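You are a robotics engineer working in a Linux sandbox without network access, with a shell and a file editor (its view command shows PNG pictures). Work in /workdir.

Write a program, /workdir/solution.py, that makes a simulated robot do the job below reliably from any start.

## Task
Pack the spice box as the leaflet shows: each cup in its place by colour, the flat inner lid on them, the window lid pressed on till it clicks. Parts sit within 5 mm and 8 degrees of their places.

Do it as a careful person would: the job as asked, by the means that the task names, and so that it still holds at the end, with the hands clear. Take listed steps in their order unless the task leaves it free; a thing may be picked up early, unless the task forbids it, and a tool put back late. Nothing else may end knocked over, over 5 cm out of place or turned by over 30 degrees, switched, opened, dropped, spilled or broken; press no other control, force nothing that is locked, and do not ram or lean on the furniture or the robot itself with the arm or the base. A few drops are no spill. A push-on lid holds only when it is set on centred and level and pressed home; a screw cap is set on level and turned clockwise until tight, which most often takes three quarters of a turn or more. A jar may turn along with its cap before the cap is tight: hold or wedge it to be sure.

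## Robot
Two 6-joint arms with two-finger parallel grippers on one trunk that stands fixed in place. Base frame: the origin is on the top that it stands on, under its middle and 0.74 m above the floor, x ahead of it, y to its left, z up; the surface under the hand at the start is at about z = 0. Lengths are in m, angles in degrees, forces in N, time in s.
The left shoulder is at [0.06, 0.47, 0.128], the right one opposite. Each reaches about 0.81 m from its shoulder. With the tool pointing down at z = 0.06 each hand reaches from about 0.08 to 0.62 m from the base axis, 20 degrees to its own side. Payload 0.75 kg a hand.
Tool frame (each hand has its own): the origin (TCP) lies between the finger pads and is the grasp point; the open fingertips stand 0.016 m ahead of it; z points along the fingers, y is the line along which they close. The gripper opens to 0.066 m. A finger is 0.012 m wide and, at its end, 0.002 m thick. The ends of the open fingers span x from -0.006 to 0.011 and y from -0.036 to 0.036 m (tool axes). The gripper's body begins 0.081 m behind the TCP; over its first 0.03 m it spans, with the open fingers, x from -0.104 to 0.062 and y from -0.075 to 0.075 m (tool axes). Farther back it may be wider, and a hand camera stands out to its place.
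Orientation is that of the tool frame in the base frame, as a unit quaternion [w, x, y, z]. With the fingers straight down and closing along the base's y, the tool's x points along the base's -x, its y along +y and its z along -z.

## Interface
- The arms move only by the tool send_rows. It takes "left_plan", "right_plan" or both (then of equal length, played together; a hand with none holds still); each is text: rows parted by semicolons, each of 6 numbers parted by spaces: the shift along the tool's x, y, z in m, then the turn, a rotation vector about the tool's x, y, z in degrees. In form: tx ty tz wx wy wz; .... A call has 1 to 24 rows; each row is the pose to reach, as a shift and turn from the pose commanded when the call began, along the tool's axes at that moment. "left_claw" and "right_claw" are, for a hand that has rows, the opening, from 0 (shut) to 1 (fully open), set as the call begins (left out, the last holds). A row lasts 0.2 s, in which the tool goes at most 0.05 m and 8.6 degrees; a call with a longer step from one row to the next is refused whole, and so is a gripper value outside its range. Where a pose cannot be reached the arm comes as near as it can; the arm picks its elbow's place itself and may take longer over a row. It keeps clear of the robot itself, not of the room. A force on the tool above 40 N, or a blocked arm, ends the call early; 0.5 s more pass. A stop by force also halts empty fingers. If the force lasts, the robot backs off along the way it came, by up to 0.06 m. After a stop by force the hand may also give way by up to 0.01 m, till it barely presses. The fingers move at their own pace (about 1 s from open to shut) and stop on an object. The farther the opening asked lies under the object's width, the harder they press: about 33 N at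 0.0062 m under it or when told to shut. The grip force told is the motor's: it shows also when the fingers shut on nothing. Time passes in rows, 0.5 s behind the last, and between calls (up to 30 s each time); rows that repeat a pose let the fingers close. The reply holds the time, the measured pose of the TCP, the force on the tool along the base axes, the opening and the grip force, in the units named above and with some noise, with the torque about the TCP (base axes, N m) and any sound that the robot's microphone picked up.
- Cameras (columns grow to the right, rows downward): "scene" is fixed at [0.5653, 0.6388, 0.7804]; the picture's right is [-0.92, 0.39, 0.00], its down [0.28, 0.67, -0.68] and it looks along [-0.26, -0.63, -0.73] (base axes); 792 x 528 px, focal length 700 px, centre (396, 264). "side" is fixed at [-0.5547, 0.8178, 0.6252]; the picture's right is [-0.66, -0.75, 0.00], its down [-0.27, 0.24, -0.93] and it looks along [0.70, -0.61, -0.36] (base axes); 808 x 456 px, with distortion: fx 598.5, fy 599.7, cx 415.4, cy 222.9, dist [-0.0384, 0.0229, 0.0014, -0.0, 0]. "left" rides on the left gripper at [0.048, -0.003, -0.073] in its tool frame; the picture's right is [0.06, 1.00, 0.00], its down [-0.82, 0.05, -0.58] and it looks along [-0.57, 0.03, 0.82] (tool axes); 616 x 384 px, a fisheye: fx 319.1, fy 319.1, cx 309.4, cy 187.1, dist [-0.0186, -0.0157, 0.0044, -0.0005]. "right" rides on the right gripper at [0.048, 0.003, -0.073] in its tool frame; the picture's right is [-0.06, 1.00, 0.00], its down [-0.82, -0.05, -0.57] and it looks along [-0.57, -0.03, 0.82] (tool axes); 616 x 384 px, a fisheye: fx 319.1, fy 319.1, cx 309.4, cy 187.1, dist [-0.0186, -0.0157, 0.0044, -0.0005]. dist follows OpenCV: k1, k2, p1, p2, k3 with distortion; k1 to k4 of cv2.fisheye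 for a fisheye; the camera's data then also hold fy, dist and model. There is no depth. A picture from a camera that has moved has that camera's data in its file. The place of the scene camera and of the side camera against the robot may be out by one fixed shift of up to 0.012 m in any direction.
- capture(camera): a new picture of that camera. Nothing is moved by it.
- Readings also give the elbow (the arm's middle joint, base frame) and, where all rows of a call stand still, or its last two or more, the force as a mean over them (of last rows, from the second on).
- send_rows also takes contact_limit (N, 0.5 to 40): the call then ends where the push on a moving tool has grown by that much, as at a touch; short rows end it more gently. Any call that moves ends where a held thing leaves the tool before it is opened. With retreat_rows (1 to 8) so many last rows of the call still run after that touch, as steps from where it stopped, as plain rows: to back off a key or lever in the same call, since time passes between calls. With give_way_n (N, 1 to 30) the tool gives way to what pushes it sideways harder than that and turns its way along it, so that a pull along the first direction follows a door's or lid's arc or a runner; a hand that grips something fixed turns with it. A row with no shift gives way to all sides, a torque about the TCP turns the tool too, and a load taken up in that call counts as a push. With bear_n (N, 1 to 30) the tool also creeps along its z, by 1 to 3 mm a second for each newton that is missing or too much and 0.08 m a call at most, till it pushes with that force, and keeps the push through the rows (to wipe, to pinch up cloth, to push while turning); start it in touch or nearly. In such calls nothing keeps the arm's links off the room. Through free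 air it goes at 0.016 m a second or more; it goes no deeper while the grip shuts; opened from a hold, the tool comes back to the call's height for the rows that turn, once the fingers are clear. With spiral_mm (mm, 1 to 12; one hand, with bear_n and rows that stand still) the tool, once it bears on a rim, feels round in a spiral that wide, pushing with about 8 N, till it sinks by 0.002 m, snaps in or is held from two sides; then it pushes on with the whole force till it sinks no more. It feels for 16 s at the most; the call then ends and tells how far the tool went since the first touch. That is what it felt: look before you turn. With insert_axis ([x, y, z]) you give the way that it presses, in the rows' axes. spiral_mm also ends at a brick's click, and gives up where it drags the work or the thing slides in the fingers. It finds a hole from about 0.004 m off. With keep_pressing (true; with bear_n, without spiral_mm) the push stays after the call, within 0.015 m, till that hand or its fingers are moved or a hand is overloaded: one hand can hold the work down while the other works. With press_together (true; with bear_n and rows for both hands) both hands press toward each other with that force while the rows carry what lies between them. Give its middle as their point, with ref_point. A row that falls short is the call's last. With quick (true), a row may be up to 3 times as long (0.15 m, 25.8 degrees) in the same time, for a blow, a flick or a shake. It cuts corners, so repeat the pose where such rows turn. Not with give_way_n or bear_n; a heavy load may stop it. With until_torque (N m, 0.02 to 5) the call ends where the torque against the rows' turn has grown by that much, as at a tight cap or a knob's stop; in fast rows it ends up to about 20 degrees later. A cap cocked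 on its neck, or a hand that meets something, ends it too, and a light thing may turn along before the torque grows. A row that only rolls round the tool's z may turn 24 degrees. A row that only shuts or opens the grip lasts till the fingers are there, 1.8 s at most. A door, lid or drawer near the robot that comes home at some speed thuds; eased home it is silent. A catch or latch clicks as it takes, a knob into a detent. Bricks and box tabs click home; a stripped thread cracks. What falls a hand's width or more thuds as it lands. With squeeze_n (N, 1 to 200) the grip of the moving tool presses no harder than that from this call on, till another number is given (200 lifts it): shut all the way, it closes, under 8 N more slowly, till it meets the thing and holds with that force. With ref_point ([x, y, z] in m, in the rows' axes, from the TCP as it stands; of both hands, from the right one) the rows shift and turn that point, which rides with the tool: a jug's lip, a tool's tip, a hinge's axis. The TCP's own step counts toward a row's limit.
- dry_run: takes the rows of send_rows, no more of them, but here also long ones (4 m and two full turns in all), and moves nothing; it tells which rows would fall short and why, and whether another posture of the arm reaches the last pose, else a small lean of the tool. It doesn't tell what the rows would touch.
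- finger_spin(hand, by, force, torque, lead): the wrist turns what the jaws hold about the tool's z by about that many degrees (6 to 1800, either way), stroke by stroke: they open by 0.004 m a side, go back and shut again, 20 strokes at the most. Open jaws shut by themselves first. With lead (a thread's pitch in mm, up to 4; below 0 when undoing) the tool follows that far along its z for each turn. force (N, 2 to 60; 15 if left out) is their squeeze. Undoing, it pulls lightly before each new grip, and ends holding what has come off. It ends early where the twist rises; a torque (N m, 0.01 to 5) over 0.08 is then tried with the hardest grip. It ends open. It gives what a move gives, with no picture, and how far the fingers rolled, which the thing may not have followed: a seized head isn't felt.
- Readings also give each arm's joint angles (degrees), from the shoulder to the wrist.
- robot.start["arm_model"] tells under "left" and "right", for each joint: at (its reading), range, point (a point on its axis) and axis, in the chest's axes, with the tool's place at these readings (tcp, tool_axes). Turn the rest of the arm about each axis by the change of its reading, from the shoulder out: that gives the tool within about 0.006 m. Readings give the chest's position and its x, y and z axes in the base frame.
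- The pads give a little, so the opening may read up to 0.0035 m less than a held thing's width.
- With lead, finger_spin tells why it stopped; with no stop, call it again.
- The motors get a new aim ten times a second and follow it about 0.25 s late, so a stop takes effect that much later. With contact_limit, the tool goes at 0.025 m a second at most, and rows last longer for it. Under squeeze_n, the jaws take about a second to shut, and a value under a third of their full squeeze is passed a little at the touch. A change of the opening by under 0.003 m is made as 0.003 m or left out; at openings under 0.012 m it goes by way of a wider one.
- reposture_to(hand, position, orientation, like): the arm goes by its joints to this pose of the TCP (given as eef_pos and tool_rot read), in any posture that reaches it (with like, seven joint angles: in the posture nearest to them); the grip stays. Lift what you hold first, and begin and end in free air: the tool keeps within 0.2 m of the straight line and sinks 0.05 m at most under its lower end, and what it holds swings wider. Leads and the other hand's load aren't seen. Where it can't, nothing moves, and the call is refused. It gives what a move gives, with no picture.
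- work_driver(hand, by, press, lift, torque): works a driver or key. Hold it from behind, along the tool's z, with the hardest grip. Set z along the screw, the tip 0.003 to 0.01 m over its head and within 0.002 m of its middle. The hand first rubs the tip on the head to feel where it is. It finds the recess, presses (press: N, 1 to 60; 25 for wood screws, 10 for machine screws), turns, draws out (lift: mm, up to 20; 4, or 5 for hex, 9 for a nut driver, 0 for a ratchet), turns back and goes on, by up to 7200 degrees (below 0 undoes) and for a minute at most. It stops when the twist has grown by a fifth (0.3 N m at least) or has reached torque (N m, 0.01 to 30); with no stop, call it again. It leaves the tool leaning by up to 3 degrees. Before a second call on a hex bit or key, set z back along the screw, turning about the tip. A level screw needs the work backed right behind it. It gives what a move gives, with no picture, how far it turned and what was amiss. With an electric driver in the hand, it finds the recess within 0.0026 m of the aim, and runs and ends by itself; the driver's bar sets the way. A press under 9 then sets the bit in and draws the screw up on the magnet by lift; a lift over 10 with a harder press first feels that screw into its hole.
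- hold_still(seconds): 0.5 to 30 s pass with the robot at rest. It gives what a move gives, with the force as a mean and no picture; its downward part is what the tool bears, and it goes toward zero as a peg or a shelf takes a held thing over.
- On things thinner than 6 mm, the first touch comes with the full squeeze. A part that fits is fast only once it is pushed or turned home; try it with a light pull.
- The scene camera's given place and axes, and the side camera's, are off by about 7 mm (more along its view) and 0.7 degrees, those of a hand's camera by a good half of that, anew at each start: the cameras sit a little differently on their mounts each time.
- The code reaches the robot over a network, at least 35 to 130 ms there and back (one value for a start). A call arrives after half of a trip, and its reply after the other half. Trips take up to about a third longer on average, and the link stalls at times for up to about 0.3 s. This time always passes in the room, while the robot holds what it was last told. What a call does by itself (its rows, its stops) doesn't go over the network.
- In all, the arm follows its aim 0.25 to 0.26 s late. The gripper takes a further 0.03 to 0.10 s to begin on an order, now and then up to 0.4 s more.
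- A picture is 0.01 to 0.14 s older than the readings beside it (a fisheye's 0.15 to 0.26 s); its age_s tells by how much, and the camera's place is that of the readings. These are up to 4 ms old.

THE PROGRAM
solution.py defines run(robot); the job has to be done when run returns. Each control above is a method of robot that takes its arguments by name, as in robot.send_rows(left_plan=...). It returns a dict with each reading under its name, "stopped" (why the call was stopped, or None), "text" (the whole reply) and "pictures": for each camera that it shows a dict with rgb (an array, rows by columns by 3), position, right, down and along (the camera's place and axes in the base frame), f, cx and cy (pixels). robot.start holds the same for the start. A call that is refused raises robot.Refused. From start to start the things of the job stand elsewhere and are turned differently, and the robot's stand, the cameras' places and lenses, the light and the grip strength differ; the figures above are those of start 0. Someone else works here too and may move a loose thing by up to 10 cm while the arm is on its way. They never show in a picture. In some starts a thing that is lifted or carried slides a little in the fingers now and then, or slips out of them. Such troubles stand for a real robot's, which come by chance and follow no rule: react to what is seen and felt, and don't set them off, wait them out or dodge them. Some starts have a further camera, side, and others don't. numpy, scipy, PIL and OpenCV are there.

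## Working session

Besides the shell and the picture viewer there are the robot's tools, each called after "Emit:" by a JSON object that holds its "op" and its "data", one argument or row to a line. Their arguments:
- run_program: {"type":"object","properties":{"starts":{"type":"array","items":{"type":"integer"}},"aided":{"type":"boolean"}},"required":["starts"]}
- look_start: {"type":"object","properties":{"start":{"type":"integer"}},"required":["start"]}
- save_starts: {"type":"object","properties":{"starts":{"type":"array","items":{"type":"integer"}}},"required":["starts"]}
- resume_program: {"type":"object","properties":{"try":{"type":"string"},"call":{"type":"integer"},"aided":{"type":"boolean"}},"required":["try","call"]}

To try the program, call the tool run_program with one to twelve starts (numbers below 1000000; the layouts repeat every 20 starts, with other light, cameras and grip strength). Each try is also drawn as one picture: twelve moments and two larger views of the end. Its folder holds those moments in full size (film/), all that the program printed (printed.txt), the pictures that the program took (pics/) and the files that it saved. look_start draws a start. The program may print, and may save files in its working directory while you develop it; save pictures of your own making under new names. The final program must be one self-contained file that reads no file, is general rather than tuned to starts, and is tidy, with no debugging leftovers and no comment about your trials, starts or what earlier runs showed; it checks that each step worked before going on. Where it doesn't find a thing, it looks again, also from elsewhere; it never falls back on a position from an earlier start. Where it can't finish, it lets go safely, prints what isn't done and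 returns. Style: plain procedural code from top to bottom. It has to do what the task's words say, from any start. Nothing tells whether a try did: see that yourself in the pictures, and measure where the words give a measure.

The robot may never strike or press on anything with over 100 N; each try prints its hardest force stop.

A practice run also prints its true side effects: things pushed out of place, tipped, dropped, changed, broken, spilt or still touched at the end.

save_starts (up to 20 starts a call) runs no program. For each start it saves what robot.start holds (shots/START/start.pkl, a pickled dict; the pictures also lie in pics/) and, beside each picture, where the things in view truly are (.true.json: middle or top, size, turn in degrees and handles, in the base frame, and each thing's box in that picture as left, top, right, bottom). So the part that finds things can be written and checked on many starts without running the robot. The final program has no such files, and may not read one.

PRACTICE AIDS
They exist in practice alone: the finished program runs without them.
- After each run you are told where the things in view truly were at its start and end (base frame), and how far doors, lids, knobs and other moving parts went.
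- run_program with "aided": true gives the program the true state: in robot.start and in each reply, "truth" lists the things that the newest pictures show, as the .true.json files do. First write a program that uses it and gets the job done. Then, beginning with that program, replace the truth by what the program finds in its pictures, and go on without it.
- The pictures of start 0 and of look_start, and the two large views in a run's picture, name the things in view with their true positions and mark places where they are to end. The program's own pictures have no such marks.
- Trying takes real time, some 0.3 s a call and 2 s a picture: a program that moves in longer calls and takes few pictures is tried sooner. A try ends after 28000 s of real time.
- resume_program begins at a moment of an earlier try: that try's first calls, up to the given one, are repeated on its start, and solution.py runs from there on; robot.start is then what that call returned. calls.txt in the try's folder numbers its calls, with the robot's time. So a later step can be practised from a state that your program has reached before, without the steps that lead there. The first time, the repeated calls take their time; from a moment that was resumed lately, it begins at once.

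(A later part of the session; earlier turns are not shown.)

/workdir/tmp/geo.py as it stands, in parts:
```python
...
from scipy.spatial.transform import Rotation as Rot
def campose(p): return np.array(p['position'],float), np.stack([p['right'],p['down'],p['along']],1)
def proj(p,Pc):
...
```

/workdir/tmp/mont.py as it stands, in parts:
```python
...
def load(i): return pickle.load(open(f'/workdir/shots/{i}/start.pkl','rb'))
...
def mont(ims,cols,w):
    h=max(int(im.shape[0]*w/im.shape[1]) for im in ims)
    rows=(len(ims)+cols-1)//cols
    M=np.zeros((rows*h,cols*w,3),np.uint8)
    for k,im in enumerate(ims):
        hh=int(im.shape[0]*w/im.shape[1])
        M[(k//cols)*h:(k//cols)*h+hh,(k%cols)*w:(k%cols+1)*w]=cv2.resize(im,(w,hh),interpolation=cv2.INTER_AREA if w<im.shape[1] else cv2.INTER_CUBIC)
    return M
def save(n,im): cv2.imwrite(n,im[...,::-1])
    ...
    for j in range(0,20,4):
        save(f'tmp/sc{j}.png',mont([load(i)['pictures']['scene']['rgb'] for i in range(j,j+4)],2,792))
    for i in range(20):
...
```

```bash
cd /workdir
mkdir -p src; cat > tmp/a.py <<'E'
import sys; sys.path.insert(0,'tmp')
from mont import *; from geo import *
for i in range(0,20,4):
  s=load(i)
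  for h in ('left','right'):
    R=np.array(s['arm_model'][h]['tool_axes']).T; t,Rc=campose(s['pictures'][h]); p=np.array(s['arm_model'][h]['tcp'])
    print(i,h,(R.T@(t-p-[0,0,.128])).round(4),s['chest position'],(s[h+'_eef_pos']-p).round(4),s['chest axes'][0])
E
python3 tmp/a.py
cat > src/10_head.py <<'E'
"""Pack the spice box: seven cups as the leaflet shows them, the inner lid, the window lid.

Everything in the job is round, so the hand cameras find each thing by its rims. The same rims
calibrate the arms. A hand's pose is that of the point between its fingertips; a thing's place is
the middle of its top. Lengths are in metres, angles in radians.
"""
import cv2
import numpy as np
from scipy.ndimage import gaussian_filter1d, maximum_filter
from scipy.optimize import least_squares, linear_sum_assignment
from scipy.spatial.transform import Rotation

DEG = np.pi / 180
UP = np.array([0.0, 0.0, 1.0])

# The robot.
JOINTS = [0, 1, 3, 4, 5, 6]
FULL_OPENING = 0.066
TIPS = np.array([0.0025, 0.0, 0.016])
FINGER_EDGES = [((-0.0254, 0.0058, -0.056), (-0.0065, 0.0004, -0.004), 14),
                ((-0.0035, 0.0, 0.0), (0.0035, 0.0, 0.0), 6),
                ((0.0056, 0.0032, -0.003), (0.0122, 0.0178, -0.036), 12)]
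FINGER_OUTLINE = np.array([[-0.036, 0.009, -0.086], [-0.005, 0.0, 0.0], [0.005, 0.0, 0.0], [0.005, 0.002, 0.0],
                           [0.0135, 0.021, -0.043], [0.0135, 0.2, -0.043], [-0.036, 0.2, -0.086]])
# How far the joints, the arm's foot and the hand may be from where the motors read them.
ERROR_SPREAD = np.r_[np.array([1, 0.7, 0.7, 3, 3, 3]) * DEG, [0.006] * 3, [0.003] * 3, [0.3 * DEG] * 3]
# How far each joint trails its command: when it turns backward, and when it turns forward.
JOINT_LAG = np.array([[-0.18, -0.9, -0.55, -0.25, -0.25, -0.2], [0.18, 0.45, 0.55, 0.25, 0.25, 0.2]]) * DEG

# The things. A ring is (radius, height from the thing's top, how it looks).
CUP_RADIUS, CUP_HEIGHT = 0.028, 0.036
BOX_INSIDE, BOX_HEIGHT, BOX_FLOOR = 0.088, 0.048, 0.002
TRAY_FLOOR, BOARD_TOP = 0.004, 0.008
CUP = [(0.02735, 0.0, "bright")]
E
cat > src/20_arm.py <<'E'


# ---------------------------------------------------------------- geometry

def unit(v):
    return v / np.linalg.norm(v, axis=-1, keepdims=True)


def rot(vector):
    return cv2.Rodrigues(np.asarray(vector, float))[0]


def turn_between(start, end):
    return Rotation.from_matrix(end @ start.T).as_rotvec()


def squared_up(matrix):
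    return Rotation.from_matrix(matrix).as_matrix()


def heading(angle):
    return np.stack([np.cos(angle), np.sin(angle), np.zeros_like(angle)], -1)


def bearing(v):
    return np.arctan2(v[1], v[0])


def wrapped(angle):
    return (angle + np.pi) % (2 * np.pi) - np.pi


def at_height(point, z):
    return np.array([point[0], point[1], z])


def apart(a, b):
    """Distance as seen from above."""
    return np.linalg.norm(np.asarray(a)[..., :2] - np.asarray(b)[..., :2], axis=-1)


def pointing_down(yaw, lean=0.0):
    """Axes of a hand whose camera faces yaw, with the fingertips leaning that way by lean."""
    return rot(UP * yaw) @ rot([0.0, np.pi - lean, 0.0])


# ---------------------------------------------------------------- the arms

def read_pose(arm, q):
    """The hand's pose at joint angles q as the motors read it, and its Jacobian."""
    turn, shift, axes, points = np.eye(3), arm["chest"], [], []
    for axis, point, angle in zip(arm["axes"], arm["points"], q - arm["zero"]):
        axes.append(turn @ axis)
        points.append(turn @ point + shift)
        turn = turn @ rot(axis * angle)
        shift = points[-1] - turn @ point
    place = turn @ arm["tips"] + shift
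    jacobian = np.hstack([np.cross(axes, place - np.array(points)), axes]).T
    return place, turn @ arm["tool"], jacobian


def error_basis(axes, jacobian):
    """How each of an arm's errors shifts and turns its hand."""
    eye, zero = np.eye(3), np.zeros((3, 3))
    return np.hstack([jacobian, np.block([[eye, axes, zero], [zero, zero, axes]])])


def true_pose(arm, q=None):
    place, axes, jacobian = read_pose(arm, arm["q"] if q is None else q)
    twist = error_basis(axes, jacobian) @ arm["errors"]
    return place + twist[:3], rot(twist[3:]) @ axes, jacobian


def joints_for(arm, place, axes, q, model=true_pose):
    """Joint angles near q for a pose, and by how much they miss it."""
    for _ in range(40):
        now, now_axes, jacobian = model(arm, q)
        miss = np.r_[place - now, turn_between(now_axes, axes)]
        if np.linalg.norm(miss) < 1e-5:
            break
        step = np.linalg.solve(jacobian.T @ jacobian + 1e-5 * np.eye(6), jacobian.T @ miss)
        q = q + step / max(1.0, np.abs(step).max() / 0.3)
    return q, np.linalg.norm(miss)


def camera_axes(picture):
    return squared_up(np.stack([picture["right"], picture["down"], picture["along"]], 1))


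def new_arm(robot, name):
    start, model = robot.start, robot.start["arm_model"][name]
    tool = squared_up(np.array(model["tool_axes"]).T)
    arm = {"robot": robot, "name": name, "tool": tool, "tips": model["tcp"] + tool @ TIPS,
           "chest": np.array(start[name + "_eef_pos"]) - model["tcp"],
           "axes": unit(np.array(model["axis"])[JOINTS]), "points": np.array(model["point"])[JOINTS],
           "zero": np.array(model["at"])[JOINTS] * DEG, "range": np.array(model["range"])[JOINTS] * DEG,
           "errors": np.zeros(len(ERROR_SPREAD)), "lag": JOINT_LAG.copy(),
           "opening": start[name + "_opening"], "held": None}
    arm["q"] = arm["command"] = arm["zero"]
    place, axes, _ = read_pose(arm, arm["q"])
    picture = start["pictures"].get(name) or robot.capture(camera=name)["pictures"][name]
    arm["lens"] = {key: picture[key] for key in ("f", "fy", "cx", "cy", "dist")}
    arm["read mount"] = arm["mount"] = (axes.T @ (picture["position"] - place), axes.T @ camera_axes(picture))
    return arm


def take_reading(arm, reply):
    w, x, y, z = reply[arm["name"] + "_tool_rot"]
    axes = Rotation.from_quat([x, y, z, w]).as_matrix()
    place = reply[arm["name"] + "_eef_pos"] + axes @ TIPS
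    rough = np.array(reply[arm["name"] + "_joint angles"])[JOINTS] * DEG
    arm["q"] = joints_for(arm, place, axes, rough, read_pose)[0]
    arm["opening"] = reply[arm["name"] + "_opening"]
E
cat > src/30_eye.py <<'E'


# ---------------------------------------------------------------- the hand cameras

def project(lens, points):
    """Fisheye pixels of points given in the camera's axes."""
    x, y, z = np.moveaxis(points, -1, 0)
    off_axis = np.sqrt(x * x + y * y) + 1e-9
    angle = np.arctan2(off_axis, z)
    scale = angle * np.polyval(np.r_[lens["dist"][::-1], 1.0], np.minimum(angle * angle, 2.5)) / off_axis
    return np.stack([lens["f"] * scale * x + lens["cx"], lens["fy"] * scale * y + lens["cy"]], -1)


def pixels(view, points):
    return project(view["arm"]["lens"], (points - view["eye"]) @ view["eye axes"])


def sample(image, where):
    return cv2.remap(image, where.astype(np.float32), None, cv2.INTER_LINEAR, borderMode=cv2.BORDER_REPLICATE)


def clear_of_fingers(arm, size):
    """1 where a picture shows the room, 0 on the fingers and outside the lens."""
    mask = np.zeros(size, np.uint8)
    lens = arm["lens"]
    cv2.circle(mask, (int(lens["cx"]), int(lens["cy"])), int(1.04 * lens["f"]), 1, -1)
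    outline = np.linspace(FINGER_OUTLINE, np.roll(FINGER_OUTLINE, -1, 0), 12, axis=1).reshape(-1, 3)
    for side in (-1, 1):
        points = (outline + [0, arm["opening"] / 2, 0]) * [1, side, 1]
        cv2.fillPoly(mask, [project(lens, (points - arm["mount"][0]) @ arm["mount"][1]).astype(np.int32)], 0)
    return cv2.erode(mask, np.ones((9, 9), np.uint8), borderValue=0).astype(np.float32)


def place_view(view):
    """Work out where a picture was taken from, by the latest calibration."""
    arm = view["arm"]
    view["hand"], view["hand axes"], _ = true_pose(arm, view["q"])
    view["eye"] = view["hand"] + view["hand axes"] @ arm["mount"][0]
    view["eye axes"] = view["hand axes"] @ arm["mount"][1]
    return view


def look(arm):
    """Take a picture. Its darkest channel is kept as "steel": bare metal is bright there, colours are dark."""
    picture = arm["robot"].capture(camera=arm["name"])["pictures"][arm["name"]]
    axes = camera_axes(picture) @ arm["read mount"][1].T
    q = joints_for(arm, picture["position"] - axes @ arm["read mount"][0], axes, arm["q"], read_pose)[0]
    rgb = cv2.GaussianBlur(np.asarray(picture["rgb"], np.float32), (0, 0), 0.6)
    return place_view({"arm": arm, "q": q, "rgb": rgb, "steel": rgb.min(2),
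                       "clear": clear_of_fingers(arm, rgb.shape[:2])})


def find_line(image, where, along, kind, reach):
    """Search across each of some pixels for a line or an edge: its pixel, its normal and its strength."""
    along = unit(along)
    normal = np.stack([along[:, 1], -along[:, 0]], 1)
    steps = np.arange(-reach - 5, reach + 5.01, 0.125)
    profile = np.mean([sample(image, (where + k * along)[:, None] + normal[:, None] * steps[:, None])
                       for k in (-1.5, -0.5, 0.5, 1.5)], 0).astype(float)
    slope = gaussian_filter1d(profile, 8, axis=1, order=1) * 8
    ridge = -np.gradient(slope, axis=1) * 12
    response = {"bright": ridge, "dark": -ridge, "rise": slope, "fall": -slope,
                "any": np.hypot(slope, np.maximum(ridge, 0))}[kind][:, 40:-40]
    best = response.argmax(1)
    strength = response.max(1) * (best > 0) * (best < response.shape[1] - 1)
    return where + normal * steps[40 + best][:, None], normal, strength


def calibrate_mount(arm, views):
    """Find where the camera sits on the hand from the outline of the open fingers."""
    image = np.mean([view["rgb"].mean(2) for view in views], 0)
    one = np.vstack([np.linspace(a, b, n) for a, b, n in FINGER_EDGES]) + [0, arm["opening"] / 2, 0]
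    way = np.vstack([np.tile(np.subtract(b, a), (n, 1)) for a, b, n in FINGER_EDGES])
    points, ways = np.vstack([one, one * [1, -1, 1]]), np.vstack([way, way * [-1, 1, -1]])
    place, axes = arm["read mount"]

    def seen(x, what):
        return project(arm["lens"], (what - place - x[:3]) @ rot(x[3:]) @ axes)

    x = np.zeros(6)
    normal = find_line(image, seen(x, points), seen(x, points + 0.01 * ways) - seen(x, points), "rise", 1)[1]
    shifts = np.mgrid[-16:17, -12:13, -20:21].reshape(3, -1).T * 0.001
    soft = cv2.GaussianBlur(np.sqrt(image), (0, 0), 1.5)
    scores = []
    for some in np.array_split(shifts, 8):
        where = seen(x, points - some[:, None])
        scores.extend(np.tanh((sample(soft, where + 2 * normal) - sample(soft, where - 2 * normal)) / 2).mean(1))
    x[:3] = shifts[np.argmax(scores)]
    for reach in (4, 2):
        where = seen(x, points)
        found, normal, _ = find_line(image, where, seen(x, points + 0.01 * ways) - where, "rise", reach)
        fit = least_squares(lambda x: np.r_[((seen(x, points) - found) * normal).sum(1), x[3:] / 0.007], x,
                            x_scale=1e-3, loss="soft_l1", f_scale=0.5)
        x = fit.x
    arm["mount"] = (place + x[:3], rot(x[3:]) @ axes)
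    for view in views:
        place_view(view)["clear"] = clear_of_fingers(arm, image.shape)
    return np.median(np.abs(fit.fun)) < 0.5


def ring_score(view, grid, cell, radius, kind):
    """For each point of a level grid, how well a ring about it shows in the picture."""
    where = pixels(view, grid)
    top = cv2.GaussianBlur(np.sqrt(sample(view["steel"], where)), (0, 0), 1.0)
    clear = sample(view["clear"], where)
    half = int(radius / cell + 3)
    v, u = np.mgrid[-half:half + 1, -half:half + 1]
    angle = np.arctan2(v, u)
    ring = np.exp(-2 * (np.hypot(u, v) - radius / cell) ** 2)

    def round_ring(image, weight):
        kernel = (ring * weight / ring.sum()).astype(np.float32)
        return cv2.filter2D(image, -1, kernel, borderType=cv2.BORDER_CONSTANT)

    if kind in ("bright", "dark"):
        xx, yy, xy = (cv2.Sobel(top, -1, a, b) / 4 for a, b in ((2, 0), (0, 2), (1, 1)))
        a, b, angle = yy - xx, -2 * xy, 2 * angle
    else:
        a, b = cv2.Sobel(top, -1, 1, 0) / 8, cv2.Sobel(top, -1, 0, 1) / 8
    size = np.hypot(a, b) + 1e-6
    if kind == "any":
        a, b, angle = (a * a - b * b) / size, 2 * a * b / size, 2 * angle
    weight = clear / (size + 0.06) * (-1 if kind in ("dark", "fall") else 1)
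    agreement = round_ring(a * weight, np.cos(angle)) + round_ring(b * weight, np.sin(angle))
    return agreement / np.maximum(round_ring(clear, 1.0), 0.55)


def candidates(view, rings, near, span, depth, count):
    """The likeliest places of a level thing within span of near and within depth of its height."""
    height = max(view["eye"][2] - near[2], 0.06)
    cell = 1.5 * np.linalg.norm(view["eye"] - near) / view["arm"]["lens"]["f"]
    widest = max(ring[0] for ring in rings)
    steps = np.arange(-span - widest - 3 * cell, span + widest + 3 * cell, cell)
    grid = np.stack(np.broadcast_arrays(steps[None], steps[:, None], 0.0), -1) + near
    levels = int(round(depth * widest / (cell * height)))
    heights = np.arange(-levels, levels + 1) * cell * height / widest
    scores = np.array([np.mean([ring_score(view, grid + UP * (dz + z), cell, radius, kind)
                                for radius, z, kind in rings], 0) for dz in heights])
    best = scores.max(0) * (apart(grid, near) <= span + cell)
    rows, columns = np.nonzero((best == maximum_filter(best, 7)) & (best > 0.15))
    order = np.argsort(-best[rows, columns])[:count]
    return [grid[r, c] + UP * heights[scores[:, r, c].argmax()] for r, c in zip(rows[order], columns[order])]


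def fit_rings(view, rings, centre, axis=UP, slack=(0.01, 3 * DEG), reaches=(4, 2.5, 2)):
    """Fit a thing's place and axis to its rings. slack tells how far height and axis may be from those given.

    "match" is the share of the rings in sight that lie on a line in the picture, "sight" the share in sight.
    """
    counts = [int(30 + 1100 * ring[0]) for ring in rings]
    angles = np.concatenate([np.linspace(0, 2 * np.pi, n, endpoint=False) for n in counts])
    radii, heights, kinds = (np.repeat(column, counts) for column in zip(*rings))
    upright = rot(np.cross(UP, axis))
    points = (heading(angles) * radii[:, None] + UP * heights[:, None]) @ upright.T
    onward = points + 1e-4 * heading(angles + np.pi / 2) @ upright.T
    prior = 1 / np.array([0.02, 0.02, slack[0], slack[1], slack[1]]) ** 2

    def seen(x, what=points):
        return pixels(view, centre + x[:3] + what @ rot([x[3], x[4], 0.0]).T)

    x = np.zeros(5)
    found, normal, strength = np.zeros((len(points), 2)), np.zeros((len(points), 2)), np.zeros(len(points))
    for reach in reaches:
        where = seen(x)
        along = seen(x, onward) - where
        clear = sample(view["clear"], where[None])[0] > 0.99
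        for kind in set(kinds):
            these = kinds == kind
            found[these], normal[these], strength[these] = find_line(view["steel"], where[these], along[these],
                                                                     kind, reach)
        trust = clear * np.clip(strength / 3, 0, 1)
        for _ in range(4):
            where = seen(x)
            miss = ((found - where) * normal).sum(1)
            jacobian = np.stack([((seen(x + step) - where) * normal).sum(1) for step in np.eye(5) * 1e-5], 1) / 1e-5
            weighted = jacobian.T * trust / (1 + (4 * miss / reach) ** 2)
            x = x + np.linalg.solve(weighted @ jacobian + np.diag(prior), weighted @ miss - prior * x)
    good = (trust > 0.25) & (np.abs(miss) < 0.8)
    return {"centre": centre + x[:3], "axis": rot([x[3], x[4], 0.0]) @ upright @ UP,
            "match": good.sum() / max(clear.sum(), 1), "sight": clear.mean()}


def disc_colour(view, centre, radius, axes=np.eye(3)):
    """Median colour of a disc, or None if little of it is in sight."""
    k = np.arange(120)
    where = pixels(view, centre + (heading(2.4 * k) * radius * np.sqrt(k / 120)[:, None]) @ axes.T)[None]
    clear = sample(view["clear"], where)[0] > 0.5
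    return np.median(sample(view["rgb"], where)[0][clear], 0) if clear.mean() > 0.3 else None


def calibrate_arms(arms, sightings):
    """Find the arms' errors that bring all sightings of each thing to one place, level and at its height."""
    sites = sorted({s["site"] for s in sightings if s["site"]})
    size = len(ERROR_SPREAD)
    prior = np.r_[np.tile(ERROR_SPREAD, len(arms)), np.full(2 * len(sites), 10.0)] ** -2.0
    x = np.r_[np.concatenate([arm["errors"] for arm in arms]), np.zeros(2 * len(sites))]
    for leeway in (1e4, 10, 4, 2, 2, 2):
        matrix, vector = np.diag(prior), -prior * x
        for s in sightings:
            first = size * [arm["name"] for arm in arms].index(s["arm"])
            twist = s["basis"] @ x[first:first + size]
            lever, axis = s["vectors"] @ rot(twist[3:]).T
            miss = np.r_[UP * s["height"] - s["hand"] - twist[:3] - lever, -axis[:2]]
            jacobian = np.zeros((5, len(x)))
            jacobian[:3, first:first + size] = s["basis"][:3] + np.cross(s["basis"][3:].T, lever).T
            jacobian[3:, first:first + size] = np.cross(s["basis"][3:].T, axis).T[:2]
            weight = 1 / s["spread"] ** 2
            if s["site"]:
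                k = size * len(arms) + 2 * sites.index(s["site"])
                miss[:2] += x[k:k + 2]
                jacobian[:2, k:k + 2] = -np.eye(2)
            else:
                weight[:2] = 0
            weighted = jacobian.T * weight / (1 + weight * miss ** 2 / leeway ** 2)
            matrix, vector = matrix + weighted @ jacobian, vector + weighted @ miss
        x = x + np.linalg.solve(matrix, vector)
    for k, arm in enumerate(arms):
        arm["errors"] = x[k * size:(k + 1) * size]


def sighting(view, fit, height, tilt_spread, site=None):
    """What calibrate_arms needs to know of a thing that was seen standing level at a known height."""
    hand, axes, jacobian = read_pose(view["arm"], view["q"])
    vectors = np.array([fit["centre"] - view["hand"], fit["axis"]]) @ view["hand axes"] @ axes.T
    spread = 0.0007 + 0.015 * np.sum((fit["centre"] - view["eye"]) ** 2)
    return {"arm": view["arm"]["name"], "site": site, "hand": hand, "vectors": vectors, "height": height,
            "basis": error_basis(axes, jacobian), "spread": np.r_[[spread] * 3, [tilt_spread] * 2] / fit["sight"]}
E
cat > build.sh <<'E'
#!/bin/bash
# usage: build.sh [extra files appended]
cd /workdir; cat src/[0-8]*.py > tmp/core.py; cat src/[0-8]*.py "$@" > solution.py; python3 -m py_compile solution.py
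E
chmod +x build.sh; ./build.sh
cat > tmp/off.py <<'E'
import sys; sys.path.insert(0,'/workdir/tmp')
from mont import mont,save,load,truth,pickle
from geo import draw,circ
import core; from core import *
np.set_printoptions(suppress=True,linewidth=200)
class Fake:
    def __init__(s,start): s.start=start
    def capture(s,camera): return {'pictures':{camera:s.pic}}
def old_views(f):
    L=pickle.load(open(f'/workdir/runs/{f}/log.pkl','rb')); rb=Fake(L[0][1]); arms={h:new_arm(rb,h) for h in('left','right')}; V={'left':[],'right':[]}
    for e in L:
        if e[0]=='cap' and e[1] in V: take_reading(arms[e[1]],e[3]); rb.pic=e[2]; V[e[1]].append(look(arms[e[1]])); V[e[1]][-1]['truth']={t['name']:t for t in e[3].get('truth',[])}
    return arms,V,{t['name']:t for t in L[0][1]['truth']}
def top(t): return np.array([*t['centre'][:2],t['foot_top_z'][1]])
E
cat > tmp/a.py <<'E'
from off import *
import time
O=[]
for f in ('003_start21','003_start43','003_start8'):
    arms,V,T=old_views(f)
    for h in V: print(calibrate_mount(arms[h],V[h]))
    S=[]; t0=time.time()
    cups={n:top(t) for n,t in T.items() if n.endswith('cup')}
    for v in V['left'][:4]+V['right'][:2]:
        o=[]
        for c in candidates(v,CUP,np.array([.32,.2,.04]),.27,.012,12):
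            ft=fit_rings(v,CUP,c,slack=(.02,6*DEG)); n=min(cups,key=lambda n:apart(cups[n],ft['centre'])); d=apart(cups[n],ft['centre'])
            o.append('%s%.2f/%.1f'%('' if d<.035 else 'X',ft['match'],ft['sight']))
            if d<.035 and ft['match']>.75 and ft['sight']>.7: S.append(sighting(v,ft,.04,3*DEG,n))
        print(' '.join(o))
    calibrate_arms(list(arms.values()),S); print(time.time()-t0)
    for h in V:
        print((arms[h]['errors']/np.r_[[DEG]*6,[.001]*6,[DEG]*3]).round(1))
        for v in V[h]: place_view(v)
    ref=pickle.load(open('tmp/an.pkl','rb'))[int(f[9:])][1]
    for i in (1,6,8,10,11): print('   ',(turn_between(ref[i][4],V['left'][i]['hand axes'])/DEG).round(2),((V['left'][i]['hand']-ref[i][3]-ref[i][4]@TIPS)*1000).round(1))
    for a in arms.values(): a['robot']=None
    O.append((V['right'],T))
pickle.dump(O,open('tmp/rv.pkl','wb'))
E
PYTHONPATH=tmp python3 tmp/a.py
```

```text
0 left [ 0.0476 -0.0016 -0.0728] [0.0001, 0.0001, 0.128] [0.     0.0003 0.128 ] [1.0, 0.0004, 0.0]
0 right [ 0.0482  0.0038 -0.073 ] [0.0001, 0.0001, 0.128] [-1.000e-04 -1.000e-04  1.281e-01] [1.0, 0.0004, 0.0]
4 left [ 0.0465 -0.0026 -0.0728] [0.0, -0.0001, 0.1278] [0.000e+00 1.000e-04 1.279e-01] [1.0, 0.0, 0.0]
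4 right [ 0.0469  0.0032 -0.073 ] [0.0, -0.0001, 0.1278] [ 0.000e+00 -1.000e-04  1.281e-01] [1.0, 0.0, 0.0]
8 left [ 0.0448 -0.0024 -0.0696] [0.0003, 0.0001, 0.1281] [0.000e+00 1.000e-04 1.279e-01] [1.0, 0.0004, 0.0]
8 right [ 0.0475  0.0034 -0.0729] [0.0003, 0.0001, 0.1281] [0.0002 0.0003 0.1279] [1.0, 0.0004, 0.0]
12 left [ 0.048  -0.0018 -0.073 ] [-0.0001, 0.0001, 0.128] [0.000e+00 1.000e-04 1.282e-01] [1.0, 0.0, 0.0]
12 right [ 0.0483  0.0035 -0.0732] [-0.0001, 0.0001, 0.128] [ 1.000e-04 -2.000e-04  1.279e-01] [1.0, 0.0, 0.0]
16 left [ 0.047 -0.003 -0.073] [-0.0001, 0.0001, 0.1279] [1.000e-04 0.000e+00 1.281e-01] [1.0, 0.0, 0.0]
16 right [ 0.0472  0.0029 -0.0731] [-0.0001, 0.0001, 0.1279] [-1.00e-04  1.00e-04  1.28e-01] [1.0, 0.0, 0.0]Traceback (most recent call last):
  File "/workdir/tmp/a.py", line 1, in <module>
    from off import *
  File "/workdir/tmp/off.py", line 2, in <module>
    from mont import mont,save,load,truth,pickle
  File "/workdir/tmp/mont.py", line 1, in <module>
    import pickle,cv2,numpy as np,json,sys
ModuleNotFoundError: No module named 'cv2'
```

```bash
cd /workdir; python3 - <<'E'
s=open('src/30_eye.py').read()
s=s.replace('''picture["position"] - axes @ arm["read mount"][0], axes, arm["q"], read_pose)[0]''','''read_pose(arm, arm["q"])[0], axes, arm["q"], read_pose)[0]''')
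open('src/30_eye.py','w').write(s)
E
./build.sh; python3 tmp/a.py
```

```text
True
True
1.00/1.0 1.00/1.0 1.00/1.0 1.00/1.0 0.98/1.0 1.00/1.0 0.97/1.0 1.00/1.0 1.00/1.0 X0.51/0.7 0.58/1.0 X0.72/0.9
1.00/1.0 1.00/1.0 1.00/0.9 1.00/1.0 1.00/1.0 1.00/0.7 1.00/1.0 1.00/0.7 1.00/1.0 X0.56/0.5 X0.53/0.6 X0.57/0.6
1.00/1.0 0.98/1.0 1.00/1.0 1.00/1.0 0.95/1.0 1.00/1.0 0.93/1.0 X0.66/0.6 0.95/1.0 X0.47/1.0 X0.68/0.6 X0.65/1.0
1.00/1.0 1.00/1.0 1.00/1.0 1.00/1.0 1.00/1.0 0.68/1.0 0.96/0.4 1.00/1.0 0.96/0.4 X0.57/0.5 X0.50/0.5 X0.54/0.5
1.00/1.0 1.00/1.0 0.98/1.0 1.00/0.7 1.00/1.0 0.98/1.0 0.95/1.0 0.95/1.0 1.00/1.0 1.00/0.7 1.00/1.0 0.95/1.0
1.00/1.0 0.95/1.0 1.00/1.0 1.00/1.0 0.92/1.0 0.95/1.0 0.95/1.0 0.93/1.0 0.90/1.0 1.00/1.0 0.95/1.0 0.92/1.0
1.5559425354003906
[ 1.2  0.5 -0.1 -4.1 -1.3 -1.6 -2.5 -2.8  1.8  0.8 -0.7 -0.1 -0.   0.1  0. ]
[ 0.1  0.  -0.2  0.6  1.1 -1.1  2.5  2.8  3.3 -0.4 -0.5 -0.8 -0.   0.1 -0. ]
    [-0.29  0.21 -0.06] [1.4 0.4 0.9]
    [-0.62  0.43  0.07] [0.7 1.1 0.3]
    [-0.15  0.64  0.35] [2.4 1.4 1.1]
    [-0.33  0.44  0.05] [1.9 0.5 1.7]
    [-0.26  0.39  0.07] [1.6 0.2 1. ]
True
True
1.00/1.0 1.00/0.9 1.00/0.8 1.00/1.0 1.00/1.0 0.98/1.0 1.00/0.5 1.00/0.9 1.00/0.5 1.00/1.0 1.00/1.0 1.00/0.8
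1.00/0.8 1.00/1.0 1.00/1.0 1.00/0.8 1.00/1.0 1.00/1.0 1.00/1.0 1.00/0.4 1.00/0.4 1.00/0.4 0.72/0.7 X0.75/0.5
1.00/1.0 1.00/1.0 1.00/0.5 1.00/1.0 1.00/0.5 1.00/0.6 0.98/1.0 1.00/0.7 1.00/0.7 0.97/0.6 1.00/1.0 1.00/1.0
1.00/1.0 1.00/1.0 1.00/1.0 1.00/1.0 1.00/1.0 1.00/1.0 1.00/1.0 0.90/0.3 X0.53/0.5 X0.26/0.6 0.90/0.3 X0.58/0.5
1.00/1.0 1.00/0.8 1.00/1.0 1.00/1.0 1.00/1.0 1.00/1.0 0.93/1.0 0.95/1.0 1.00/1.0 0.88/1.0 1.00/0.8 0.88/1.0
1.00/1.0 1.00/1.0 0.95/0.7 0.98/1.0 1.00/1.0 0.98/1.0 0.95/0.7 1.00/1.0 0.95/1.0 1.00/1.0 0.85/1.0 0.85/1.0
1.5747630596160889
[ 0.5  0.   0.  -1.2  0.   4.8 -1.3  0.4  1.4  0.5  0.2 -0.5  0.   0.2 -0. ]
[ 0.   0.  -0.1  1.7  0.5 -2.5  1.3 -0.4  1.8  0.3 -0.  -0.4  0.   0.  -0. ]
    [ 0.21  0.22 -0.07] [-3.5 -0.5  1. ]
    [-0.15 -0.13  0.22] [-2.   0.7  2.1]
    [-0.23  0.29  0.18] [-2.9  0.7  1.7]
    [0.08 0.16 0.24] [-2.6  1.5  1.1]
    [0.1  0.22 0.28] [-2.1  1.3  1.8]
True
True
1.00/1.0 1.00/0.9 1.00/1.0 1.00/1.0 1.00/1.0 0.98/1.0 1.00/0.9 0.98/1.0 1.00/0.9 0.98/1.0 1.00/1.0 1.00/1.0
1.00/1.0 1.00/1.0 1.00/0.9 1.00/0.9 1.00/1.0 1.00/0.9 1.00/0.7 1.00/1.0 1.00/0.7 X0.63/0.6 X0.59/0.6 X0.72/0.9
1.00/1.0 1.00/1.0 1.00/1.0 1.00/1.0 1.00/0.9 1.00/1.0 1.00/1.0 X0.77/0.4 X0.76/0.4 X0.75/0.4 X0.64/0.6 1.00/1.0
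1.00/1.0 1.00/1.0 1.00/1.0 1.00/1.0 0.96/0.9 1.00/1.0 1.00/1.0 X0.97/0.6 X0.97/0.6 1.00/1.0 X0.94/0.6 X0.57/0.6
1.00/1.0 1.00/1.0 1.00/1.0 0.98/1.0 1.00/1.0 1.00/1.0 1.00/1.0 0.93/1.0 1.00/1.0 0.83/1.0 1.00/1.0 0.83/1.0
0.98/0.8 1.00/1.0 0.98/1.0 1.00/1.0 1.00/1.0 1.00/1.0 1.00/1.0 1.00/1.0 0.83/1.0 0.98/1.0 0.98/0.8 1.00/1.0
1.524055004119873
[ 0.3  0.1 -0.1  0.9 -1.3  0.2 -0.2  0.5  1.5  0.4  0.1  0.3  0.1  0.1 -0. ]
[ 0.2  0.1 -0.  -1.4  0.5  1.4  0.2 -0.5  0.9  0.9  0.2 -0.3 -0.   0.1  0. ]
    [-0.   -0.   -0.62] [ 0.2 -4.1  0.6]
    [-0.01 -0.   -0.57] [ 1.6 -4.3  1.1]
    [-0.18  0.1  -0.6 ] [ 0.4 -3.7  1.3]
    [-0.08  0.09 -0.64] [-0.1 -2.7  1. ]
    [-0.05  0.15 -0.53] [ 2.3 -2.8  1.1]
```

```bash
cd /workdir
cat > tmp/a.py <<'E'
from off import *
O=pickle.load(open('tmp/rv.pkl','rb'))
def crop(v,c,r,n=500):
    d=unit(c-v['eye']); a=unit(np.cross(d,v['eye axes'][:,1])); b=np.cross(d,a); s=np.linspace(-r,r,n)
    im=cv2.remap(v['rgb'],pixels(v,c+s[None,:,None]*a+s[:,None,None]*b).astype('f4'),None,cv2.INTER_CUBIC)
    return np.clip(im,0,255).astype(np.uint8)
ims=[]
for V,T in O:
    ims+=[crop(V[4],top(T['spice box']),.11),crop(V[7],top(T['window lid'])-[0,0,.025],.11),crop(V[5],top(T['window lid'])-[0,0,.025],.11),crop(V[8],top(T['flat inner lid']),.11)]
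save('tmp/l.png',mont(ims,4,420))
E
python3 tmp/a.py
```

```text
(no output)
```

View /workdir/tmp/l.png

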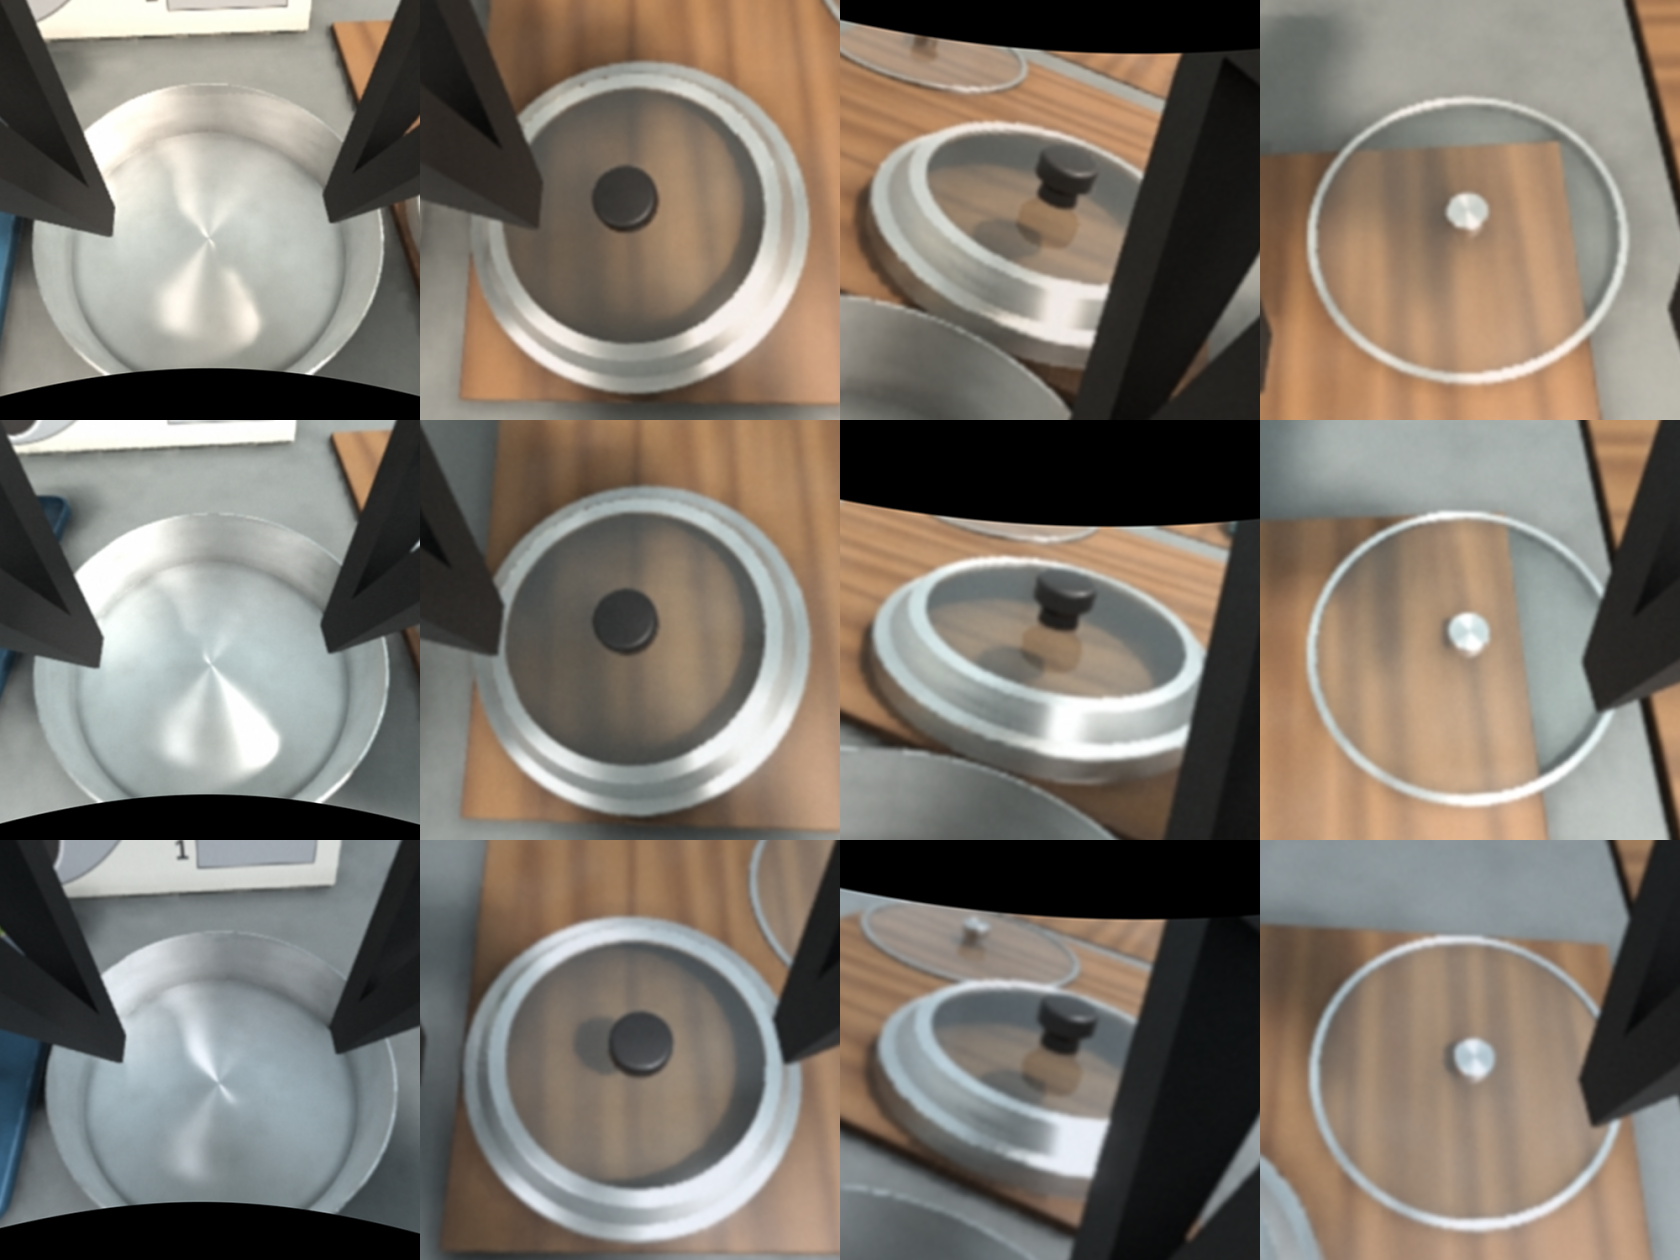

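```bash
cd /workdir; cat > tmp/shape.py <<'E'
from off import *
O=pickle.load(open('tmp/rv.pkl','rb'))
G={'spice box':[(.089,0,'any')],'window lid':[(.069,-.021,'rise')],'flat inner lid':[(.0855,-.0145,'fall'),(.0815,-.0145,'rise')]}
F={n:[] for n in G}
for V,T in O:
    arm=V[0]['arm']; S=[]
    for v in V:
        for n,t in T.items():
            if n.endswith('cup'):
                for c in candidates(v,CUP,top(t),.012,.004,1):
                    ft=fit_rings(v,CUP,c,slack=(.01,.5*DEG))
                    if ft['match']>.9 and ft['sight']>.9: S.append(sighting(v,ft,.04,10*DEG,n))
    calibrate_arms([arm],S)
    for i,v in enumerate(V):
        place_view(v)
        for n,g in G.items():
            if np.linalg.norm(top(T[n])-v['eye'])>.4: continue
            for c in candidates(v,g,top(T[n]),.015,.008,1):
                ft=fit_rings(v,g,c)
                if ft['sight']>.45 and ft['match']>.7:
                    print(i,n,((ft['centre']-top(T[n]))*1000).round(1),(ft['axis'][:2]/DEG).round(1),round(ft['match'],2),round(ft['sight'],2),round(v['eye'][2],2)); F[n].append((v,ft))
ims=[]
rs=np.arange(0.004,.1,.0002); zs=np.arange(.006,-.054,-.0004)
for n in G:
    acc=np.zeros((len(zs),len(rs),3)); cnt=np.zeros((len(zs),len(rs),1))
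    for v,ft in F[n]:
        R=rot(np.cross(UP,ft['axis']))
        for a in np.arange(0,6.28,.15):
            P=(rs[None,:,None]*heading(a)+zs[:,None,None]*UP)@R.T+ft['centre']; uv=pixels(v,P); t=unit(pixels(v,P+1e-4*heading(a+np.pi/2))-uv); nr=np.stack([t[...,1],-t[...,0]],-1)
            I=[sample(v['steel'],uv+k*nr) for k in(-1.5,-.7,0,.7,1.5)]; w=sample(v['clear'],uv)[...,None]
            g=np.tanh((I[3]-I[1])/25); acc+=w*np.stack([g,np.tanh((2*I[2]-I[0]-I[4])/15),abs(g)],-1); cnt+=w
    A=acc/np.maximum(cnt,1)
    for k,nm,sg in((0,'rise',1),(0,'fall',-1),(1,'bright',1),(1,'dark',-1)):
        if k==1 and n!='spice box': continue
        a=A[...,k]*sg; r,c=np.nonzero((a==maximum_filter(a,(21,21)))&(a>.1)); print(n,nm,[(round(float(rs[j]),4),round(float(zs[i]),4),round(float(a[i,j]),2)) for i,j in zip(r,c)])
E
python3 tmp/shape.py
```

```text
0 spice box [-5.7 -4.2  0.4] [0.1 0.3] 1.0 0.61 0.3
1 spice box [-7.2 -2.1  0.6] [0.2 0.8] 1.0 0.69 0.27
2 spice box [-7.2 -1.7  0.9] [0.3 0.7] 1.0 0.61 0.2
3 spice box [-5.7 -0.3  1.7] [0.2 1.1] 1.0 0.61 0.19
4 spice box [-4.2 -1.8  1.9] [0.4 1.4] 1.0 0.6 0.2
5 spice box [-4.4 -3.   2.7] [0.5 1.2] 1.0 0.6 0.2
6 spice box [-5.  -2.3 -0.9] [0.7 1.3] 0.97 0.76 0.3
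7 spice box [-7.4  0.9 -0.8] [1.  1.2] 0.87 0.53 0.31
0 spice box [-6.8  5.7 -3.3] [-0.2 -0.1] 1.0 0.61 0.29
1 spice box [-6.4  5.8 -3. ] [ 0.2 -0.3] 1.0 0.73 0.26
2 spice box [-6.4  5.3 -1.5] [ 0.1 -0.7] 1.0 0.58 0.19
3 spice box [-5.4  5.5 -1.9] [ 0.2 -0.2] 1.0 0.6 0.18
4 spice box [-4.9  4.8 -2.1] [0.6 0.2] 0.99 0.61 0.19
5 spice box [-4.9  3.9 -1.7] [0.7 0.1] 1.0 0.61 0.19
6 spice box [-4.6  5.4 -3.4] [0.8 0.6] 0.93 0.82 0.29
7 spice box [-1.9  9.2 -3.3] [ 0.7 -0.2] 0.86 0.69 0.29
0 spice box [-0.7 -0.6 -6.6] [-0.3 -0.8] 1.0 0.55 0.29
1 spice box [-2.2 -0.  -3.9] [ 0.4 -0.6] 1.0 0.76 0.27
2 spice box [-1.3 -1.  -2.6] [ 0.3 -1.4] 1.0 0.64 0.2
3 spice box [-1.  -1.  -3.1] [ 0.3 -0.8] 1.0 0.62 0.18
4 spice box [-1.  -1.8 -3.1] [ 1.  -0.5] 0.99 0.61 0.19
5 spice box [-1.9 -2.5 -3.3] [ 1.1 -0.9] 0.97 0.61 0.19
5 window lid [-2.4 19.   3.8] [1.4 0.9] 0.87 0.65 0.19
6 spice box [-3.2 -0.4 -4.3] [ 1.3 -1. ] 0.97 0.8 0.29
7 spice box [-3.4  2.5  1. ] [ 0.4 -0.6] 0.9 0.57 0.3
spice box rise [(0.0854, 0.0044, 0.3), (0.0898, -0.0, 0.73), (0.004, -0.0324, 0.14), (0.0716, -0.0328, 0.11), (0.086, -0.052, 0.2)]
spice box fall [(0.087, -0.0424, 0.24), (0.093, -0.0452, 0.12)]
spice box bright [(0.0848, 0.0032, 0.31), (0.0888, -0.0004, 0.84), (0.0998, -0.0108, 0.12), (0.0882, -0.0436, 0.21)]
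spice box dark [(0.0908, -0.0, 0.73), (0.004, -0.036, 0.12), (0.0862, -0.044, 0.36)]
window lid rise [(0.004, 0.006, 0.68), (0.0122, 0.006, 0.41), (0.0838, 0.0052, 0.15), (0.0894, 0.0032, 0.15), (0.02, 0.0028, 0.35), (0.0994, -0.0, 0.19), (0.0346, -0.0036, 0.13), (0.008, -0.0044, 0.25), (0.041, -0.0076, 0.19), (0.088, -0.008, 0.13), (0.0464, -0.0108, 0.23), (0.0532, -0.0136, 0.23), (0.0044, -0.0144, 0.1), (0.0776, -0.0148, 0.2), (0.0598, -0.0168, 0.22), (0.0692, -0.0212, 0.7), (0.096, -0.0228, 0.22), (0.0222, -0.024, 0.1), (0.0752, -0.0244, 0.49), (0.0282, -0.0276, 0.13), (0.0048, -0.0288, 0.26), (0.0864, -0.0304, 0.55), (0.038, -0.032, 0.1), (0.0962, -0.0336, 0.28), (0.0998, -0.0356, 0.25), (0.0476, -0.0364, 0.19), (0.0782, -0.0388, 0.18), (0.0434, -0.0396, 0.16), (0.0548, -0.04, 0.12), (0.05, -0.044, 0.11), (0.0854, -0.044, 0.12), (0.0368, -0.0444, 0.12), (0.0666, -0.048, 0.29), (0.0434, -0.0492, 0.12), (0.0758, -0.0532, 0.26), (0.0054, -0.0536, 0.15)]
window lid fall [(0.0722, 0.0048, 0.19), (0.0992, 0.0044, 0.15), (0.0076, 0.002, 0.4), (0.084, 0.0008, 0.2), (0.0122, 0.0004, 0.43), (0.0892, -0.0016, 0.23), (0.018, -0.0028, 0.42), (0.0218, -0.004, 0.41), (0.0972, -0.0044, 0.13), (0.0264, -0.006, 0.38), (0.0808, -0.0072, 0.15), (0.0332, -0.0088, 0.46), (0.0066, -0.0092, 0.25), (0.076, -0.0108, 0.18), (0.0392, -0.0116, 0.42), (0.013, -0.012, 0.37), (0.0448, -0.014, 0.42), (0.0694, -0.0148, 0.19), (0.0194, -0.0152, 0.3), (0.0538, -0.018, 0.48), (0.0096, -0.0216, 0.48), (0.0608, -0.0216, 0.9), (0.0416, -0.0252, 0.13), (0.0674, -0.026, 0.38), (0.0504, -0.0292, 0.37), (0.0772, -0.0316, 0.56), (0.0906, -0.036, 0.13), (0.07, -0.038, 0.22), (0.0958, -0.038, 0.19), (0.036, -0.0392, 0.24), (0.0998, -0.0428, 0.19), (0.0898, -0.0444, 0.15), (0.0118, -0.0448, 0.26), (0.0072, -0.0476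, 0.26), (0.098, -0.0484, 0.21), (0.0206, -0.0492, 0.28), (0.0162, -0.052, 0.31)]
flat inner lid rise []
flat inner lid fall []
```

```bash
cd /workdir; sed -i 's|heading(angles + np.pi / 2) @ upright.T|heading(angles - np.pi / 2) @ upright.T|' src/30_eye.py; ./build.sh
python3 - <<'E'
s=open('tmp/shape.py').read()
s=s.replace("a+np.pi/2","a-np.pi/2").replace("    calibrate_arms([arm],S)","""    for v in V[:7]:
        ft=fit_rings(v,G['spice box'],candidates(v,G['spice box'],top(T['spice box']),.015,.008,1)[0]); S.append(sighting(v,ft,.048,.3*DEG,'box'))
    calibrate_arms([arm],S)""").replace("(a>.1)","(a>.24)")
open('tmp/shape.py','w').write(s)
E
python3 tmp/shape.py
```

```text
0 spice box [-3.  -0.1 -2. ] [-0.1 -0.3] 1.0 0.61 0.3
1 spice box [-3.7  1.  -1.4] [-0.1  0.1] 1.0 0.69 0.27
2 spice box [-3.6  1.3 -1.1] [-0.1  0.2] 1.0 0.61 0.2
3 spice box [-3.2  1.8 -0.1] [-0.1  0.3] 1.0 0.61 0.19
4 spice box [-2.9  0.9 -0. ] [0.1 0.4] 1.0 0.6 0.2
5 spice box [-3.3  0.9  0.3] [-0.1  0.3] 1.0 0.6 0.2
5 window lid [-3.8 -1.5 -0.8] [ 0.  -0.3] 1.0 0.67 0.2
6 spice box [-2.8  1.5 -1.4] [0.4 0.4] 0.97 0.76 0.3
6 window lid [-1.9 -2.3 -4.3] [ 0.5 -0.1] 1.0 0.7 0.3
7 spice box [-3.2  3.1 -0.1] [0.3 0.5] 0.88 0.53 0.3
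7 window lid [-2.7  1.5 -3.9] [ 0.2 -0.1] 1.0 0.86 0.3
7 flat inner lid [-4.7  1.3  4.8] [0.1 0.1] 0.85 0.55 0.3
8 window lid [-4.1  5.  -2.5] [0.4 0.7] 1.0 0.74 0.3
8 flat inner lid [-3.6  2.4  3.4] [ 0.2 -0. ] 0.98 1.0 0.3
0 spice box [-3.8  3.3 -1.7] [-0.4  0.1] 1.0 0.61 0.29
1 spice box [-3.8  3.4 -1.7] [ 0.1 -0. ] 1.0 0.73 0.26
2 spice box [-3.8  3.6 -0.3] [-0.1 -0.2] 1.0 0.6 0.19
3 spice box [-3.3  3.8 -0.5] [ 0. -0.] 1.0 0.6 0.18
4 spice box [-3.1  3.3 -0.4] [0.2 0.1] 0.99 0.61 0.19
5 spice box [-3.2  3.  -0. ] [-0.   0.3] 1.0 0.61 0.19
5 window lid [-1.  -1.9 -2.7] [-0.  -0.2] 1.0 1.0 0.19
6 spice box [-3.1  3.6 -1.9] [0.3 0.6] 0.9 0.82 0.29
6 window lid [-0.4 -0.4 -6. ] [0.2 0.2] 1.0 0.68 0.29
7 spice box [-3.2  6.5 -2.8] [ 0.5 -0.1] 0.86 0.69 0.29
7 window lid [-0.8  3.6 -5.5] [0.3 0.2] 1.0 0.91 0.29
8 window lid [-3.2  5.9 -5.7] [0.2 1.3] 1.0 0.72 0.29
8 flat inner lid [-0.8  3.6  1.8] [0.1 0.3] 0.98 0.84 0.29
0 spice box [ 3.2 -6.4 -2.2] [-0.6 -0.4] 1.0 0.56 0.29
1 spice box [ 1.9 -5.4 -1.4] [0.1 0.3] 1.0 0.74 0.27
2 spice box [ 2.  -5.4 -0.3] [ 0.1 -0.4] 0.99 0.64 0.2
3 spice box [ 2.1 -5.  -0.5] [-0.1 -0.1] 1.0 0.64 0.19
4 spice box [ 2.4 -5.3  0.1] [0.2 0.1] 0.99 0.61 0.19
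5 spice box [ 1.9 -6.   0.1] [0.2 0.1] 0.97 0.61 0.19
5 window lid [-2.1 -8.8 -0.9] [ 0.4 -0.4] 1.0 0.65 0.19
6 spice box [ 2.5 -6.4 -1.2] [ 0.5 -0.1] 0.99 0.8 0.3
7 spice box [ 2.1 -3.7 -0.9] [0.3 0.1] 0.89 0.57 0.3
7 window lid [-0.4 -6.2 -6. ] [0.9 0.5] 1.0 1.0 0.3
8 window lid [-2.3 -2.2 -4.9] [0.5 0.2] 1.0 0.7 0.3
8 flat inner lid [-4.3 -5.3  2.2] [ 0.6 -0.2] 0.81 0.84 0.3
spice box rise [(0.087, -0.0424, 0.24)]
spice box fall [(0.0854, 0.0044, 0.3), (0.0898, -0.0, 0.73)]
spice box bright [(0.0848, 0.0032, 0.31), (0.0888, -0.0004, 0.84)]
spice box dark [(0.0908, -0.0, 0.73), (0.0862, -0.0444, 0.36)]
window lid rise [(0.0138, 0.0036, 0.32), (0.0168, -0.0012, 0.44), (0.0118, -0.0208, 0.34), (0.069, -0.0208, 0.95), (0.0858, -0.0324, 0.32)]
window lid fall [(0.0778, -0.0208, 0.55), (0.0934, -0.0344, 0.75)]
flat inner lid rise [(0.081, -0.0148, 0.93)]
flat inner lid fall [(0.0108, -0.002, 0.94), (0.0058, -0.0144, 0.43), (0.0856, -0.0144, 0.93)]
```

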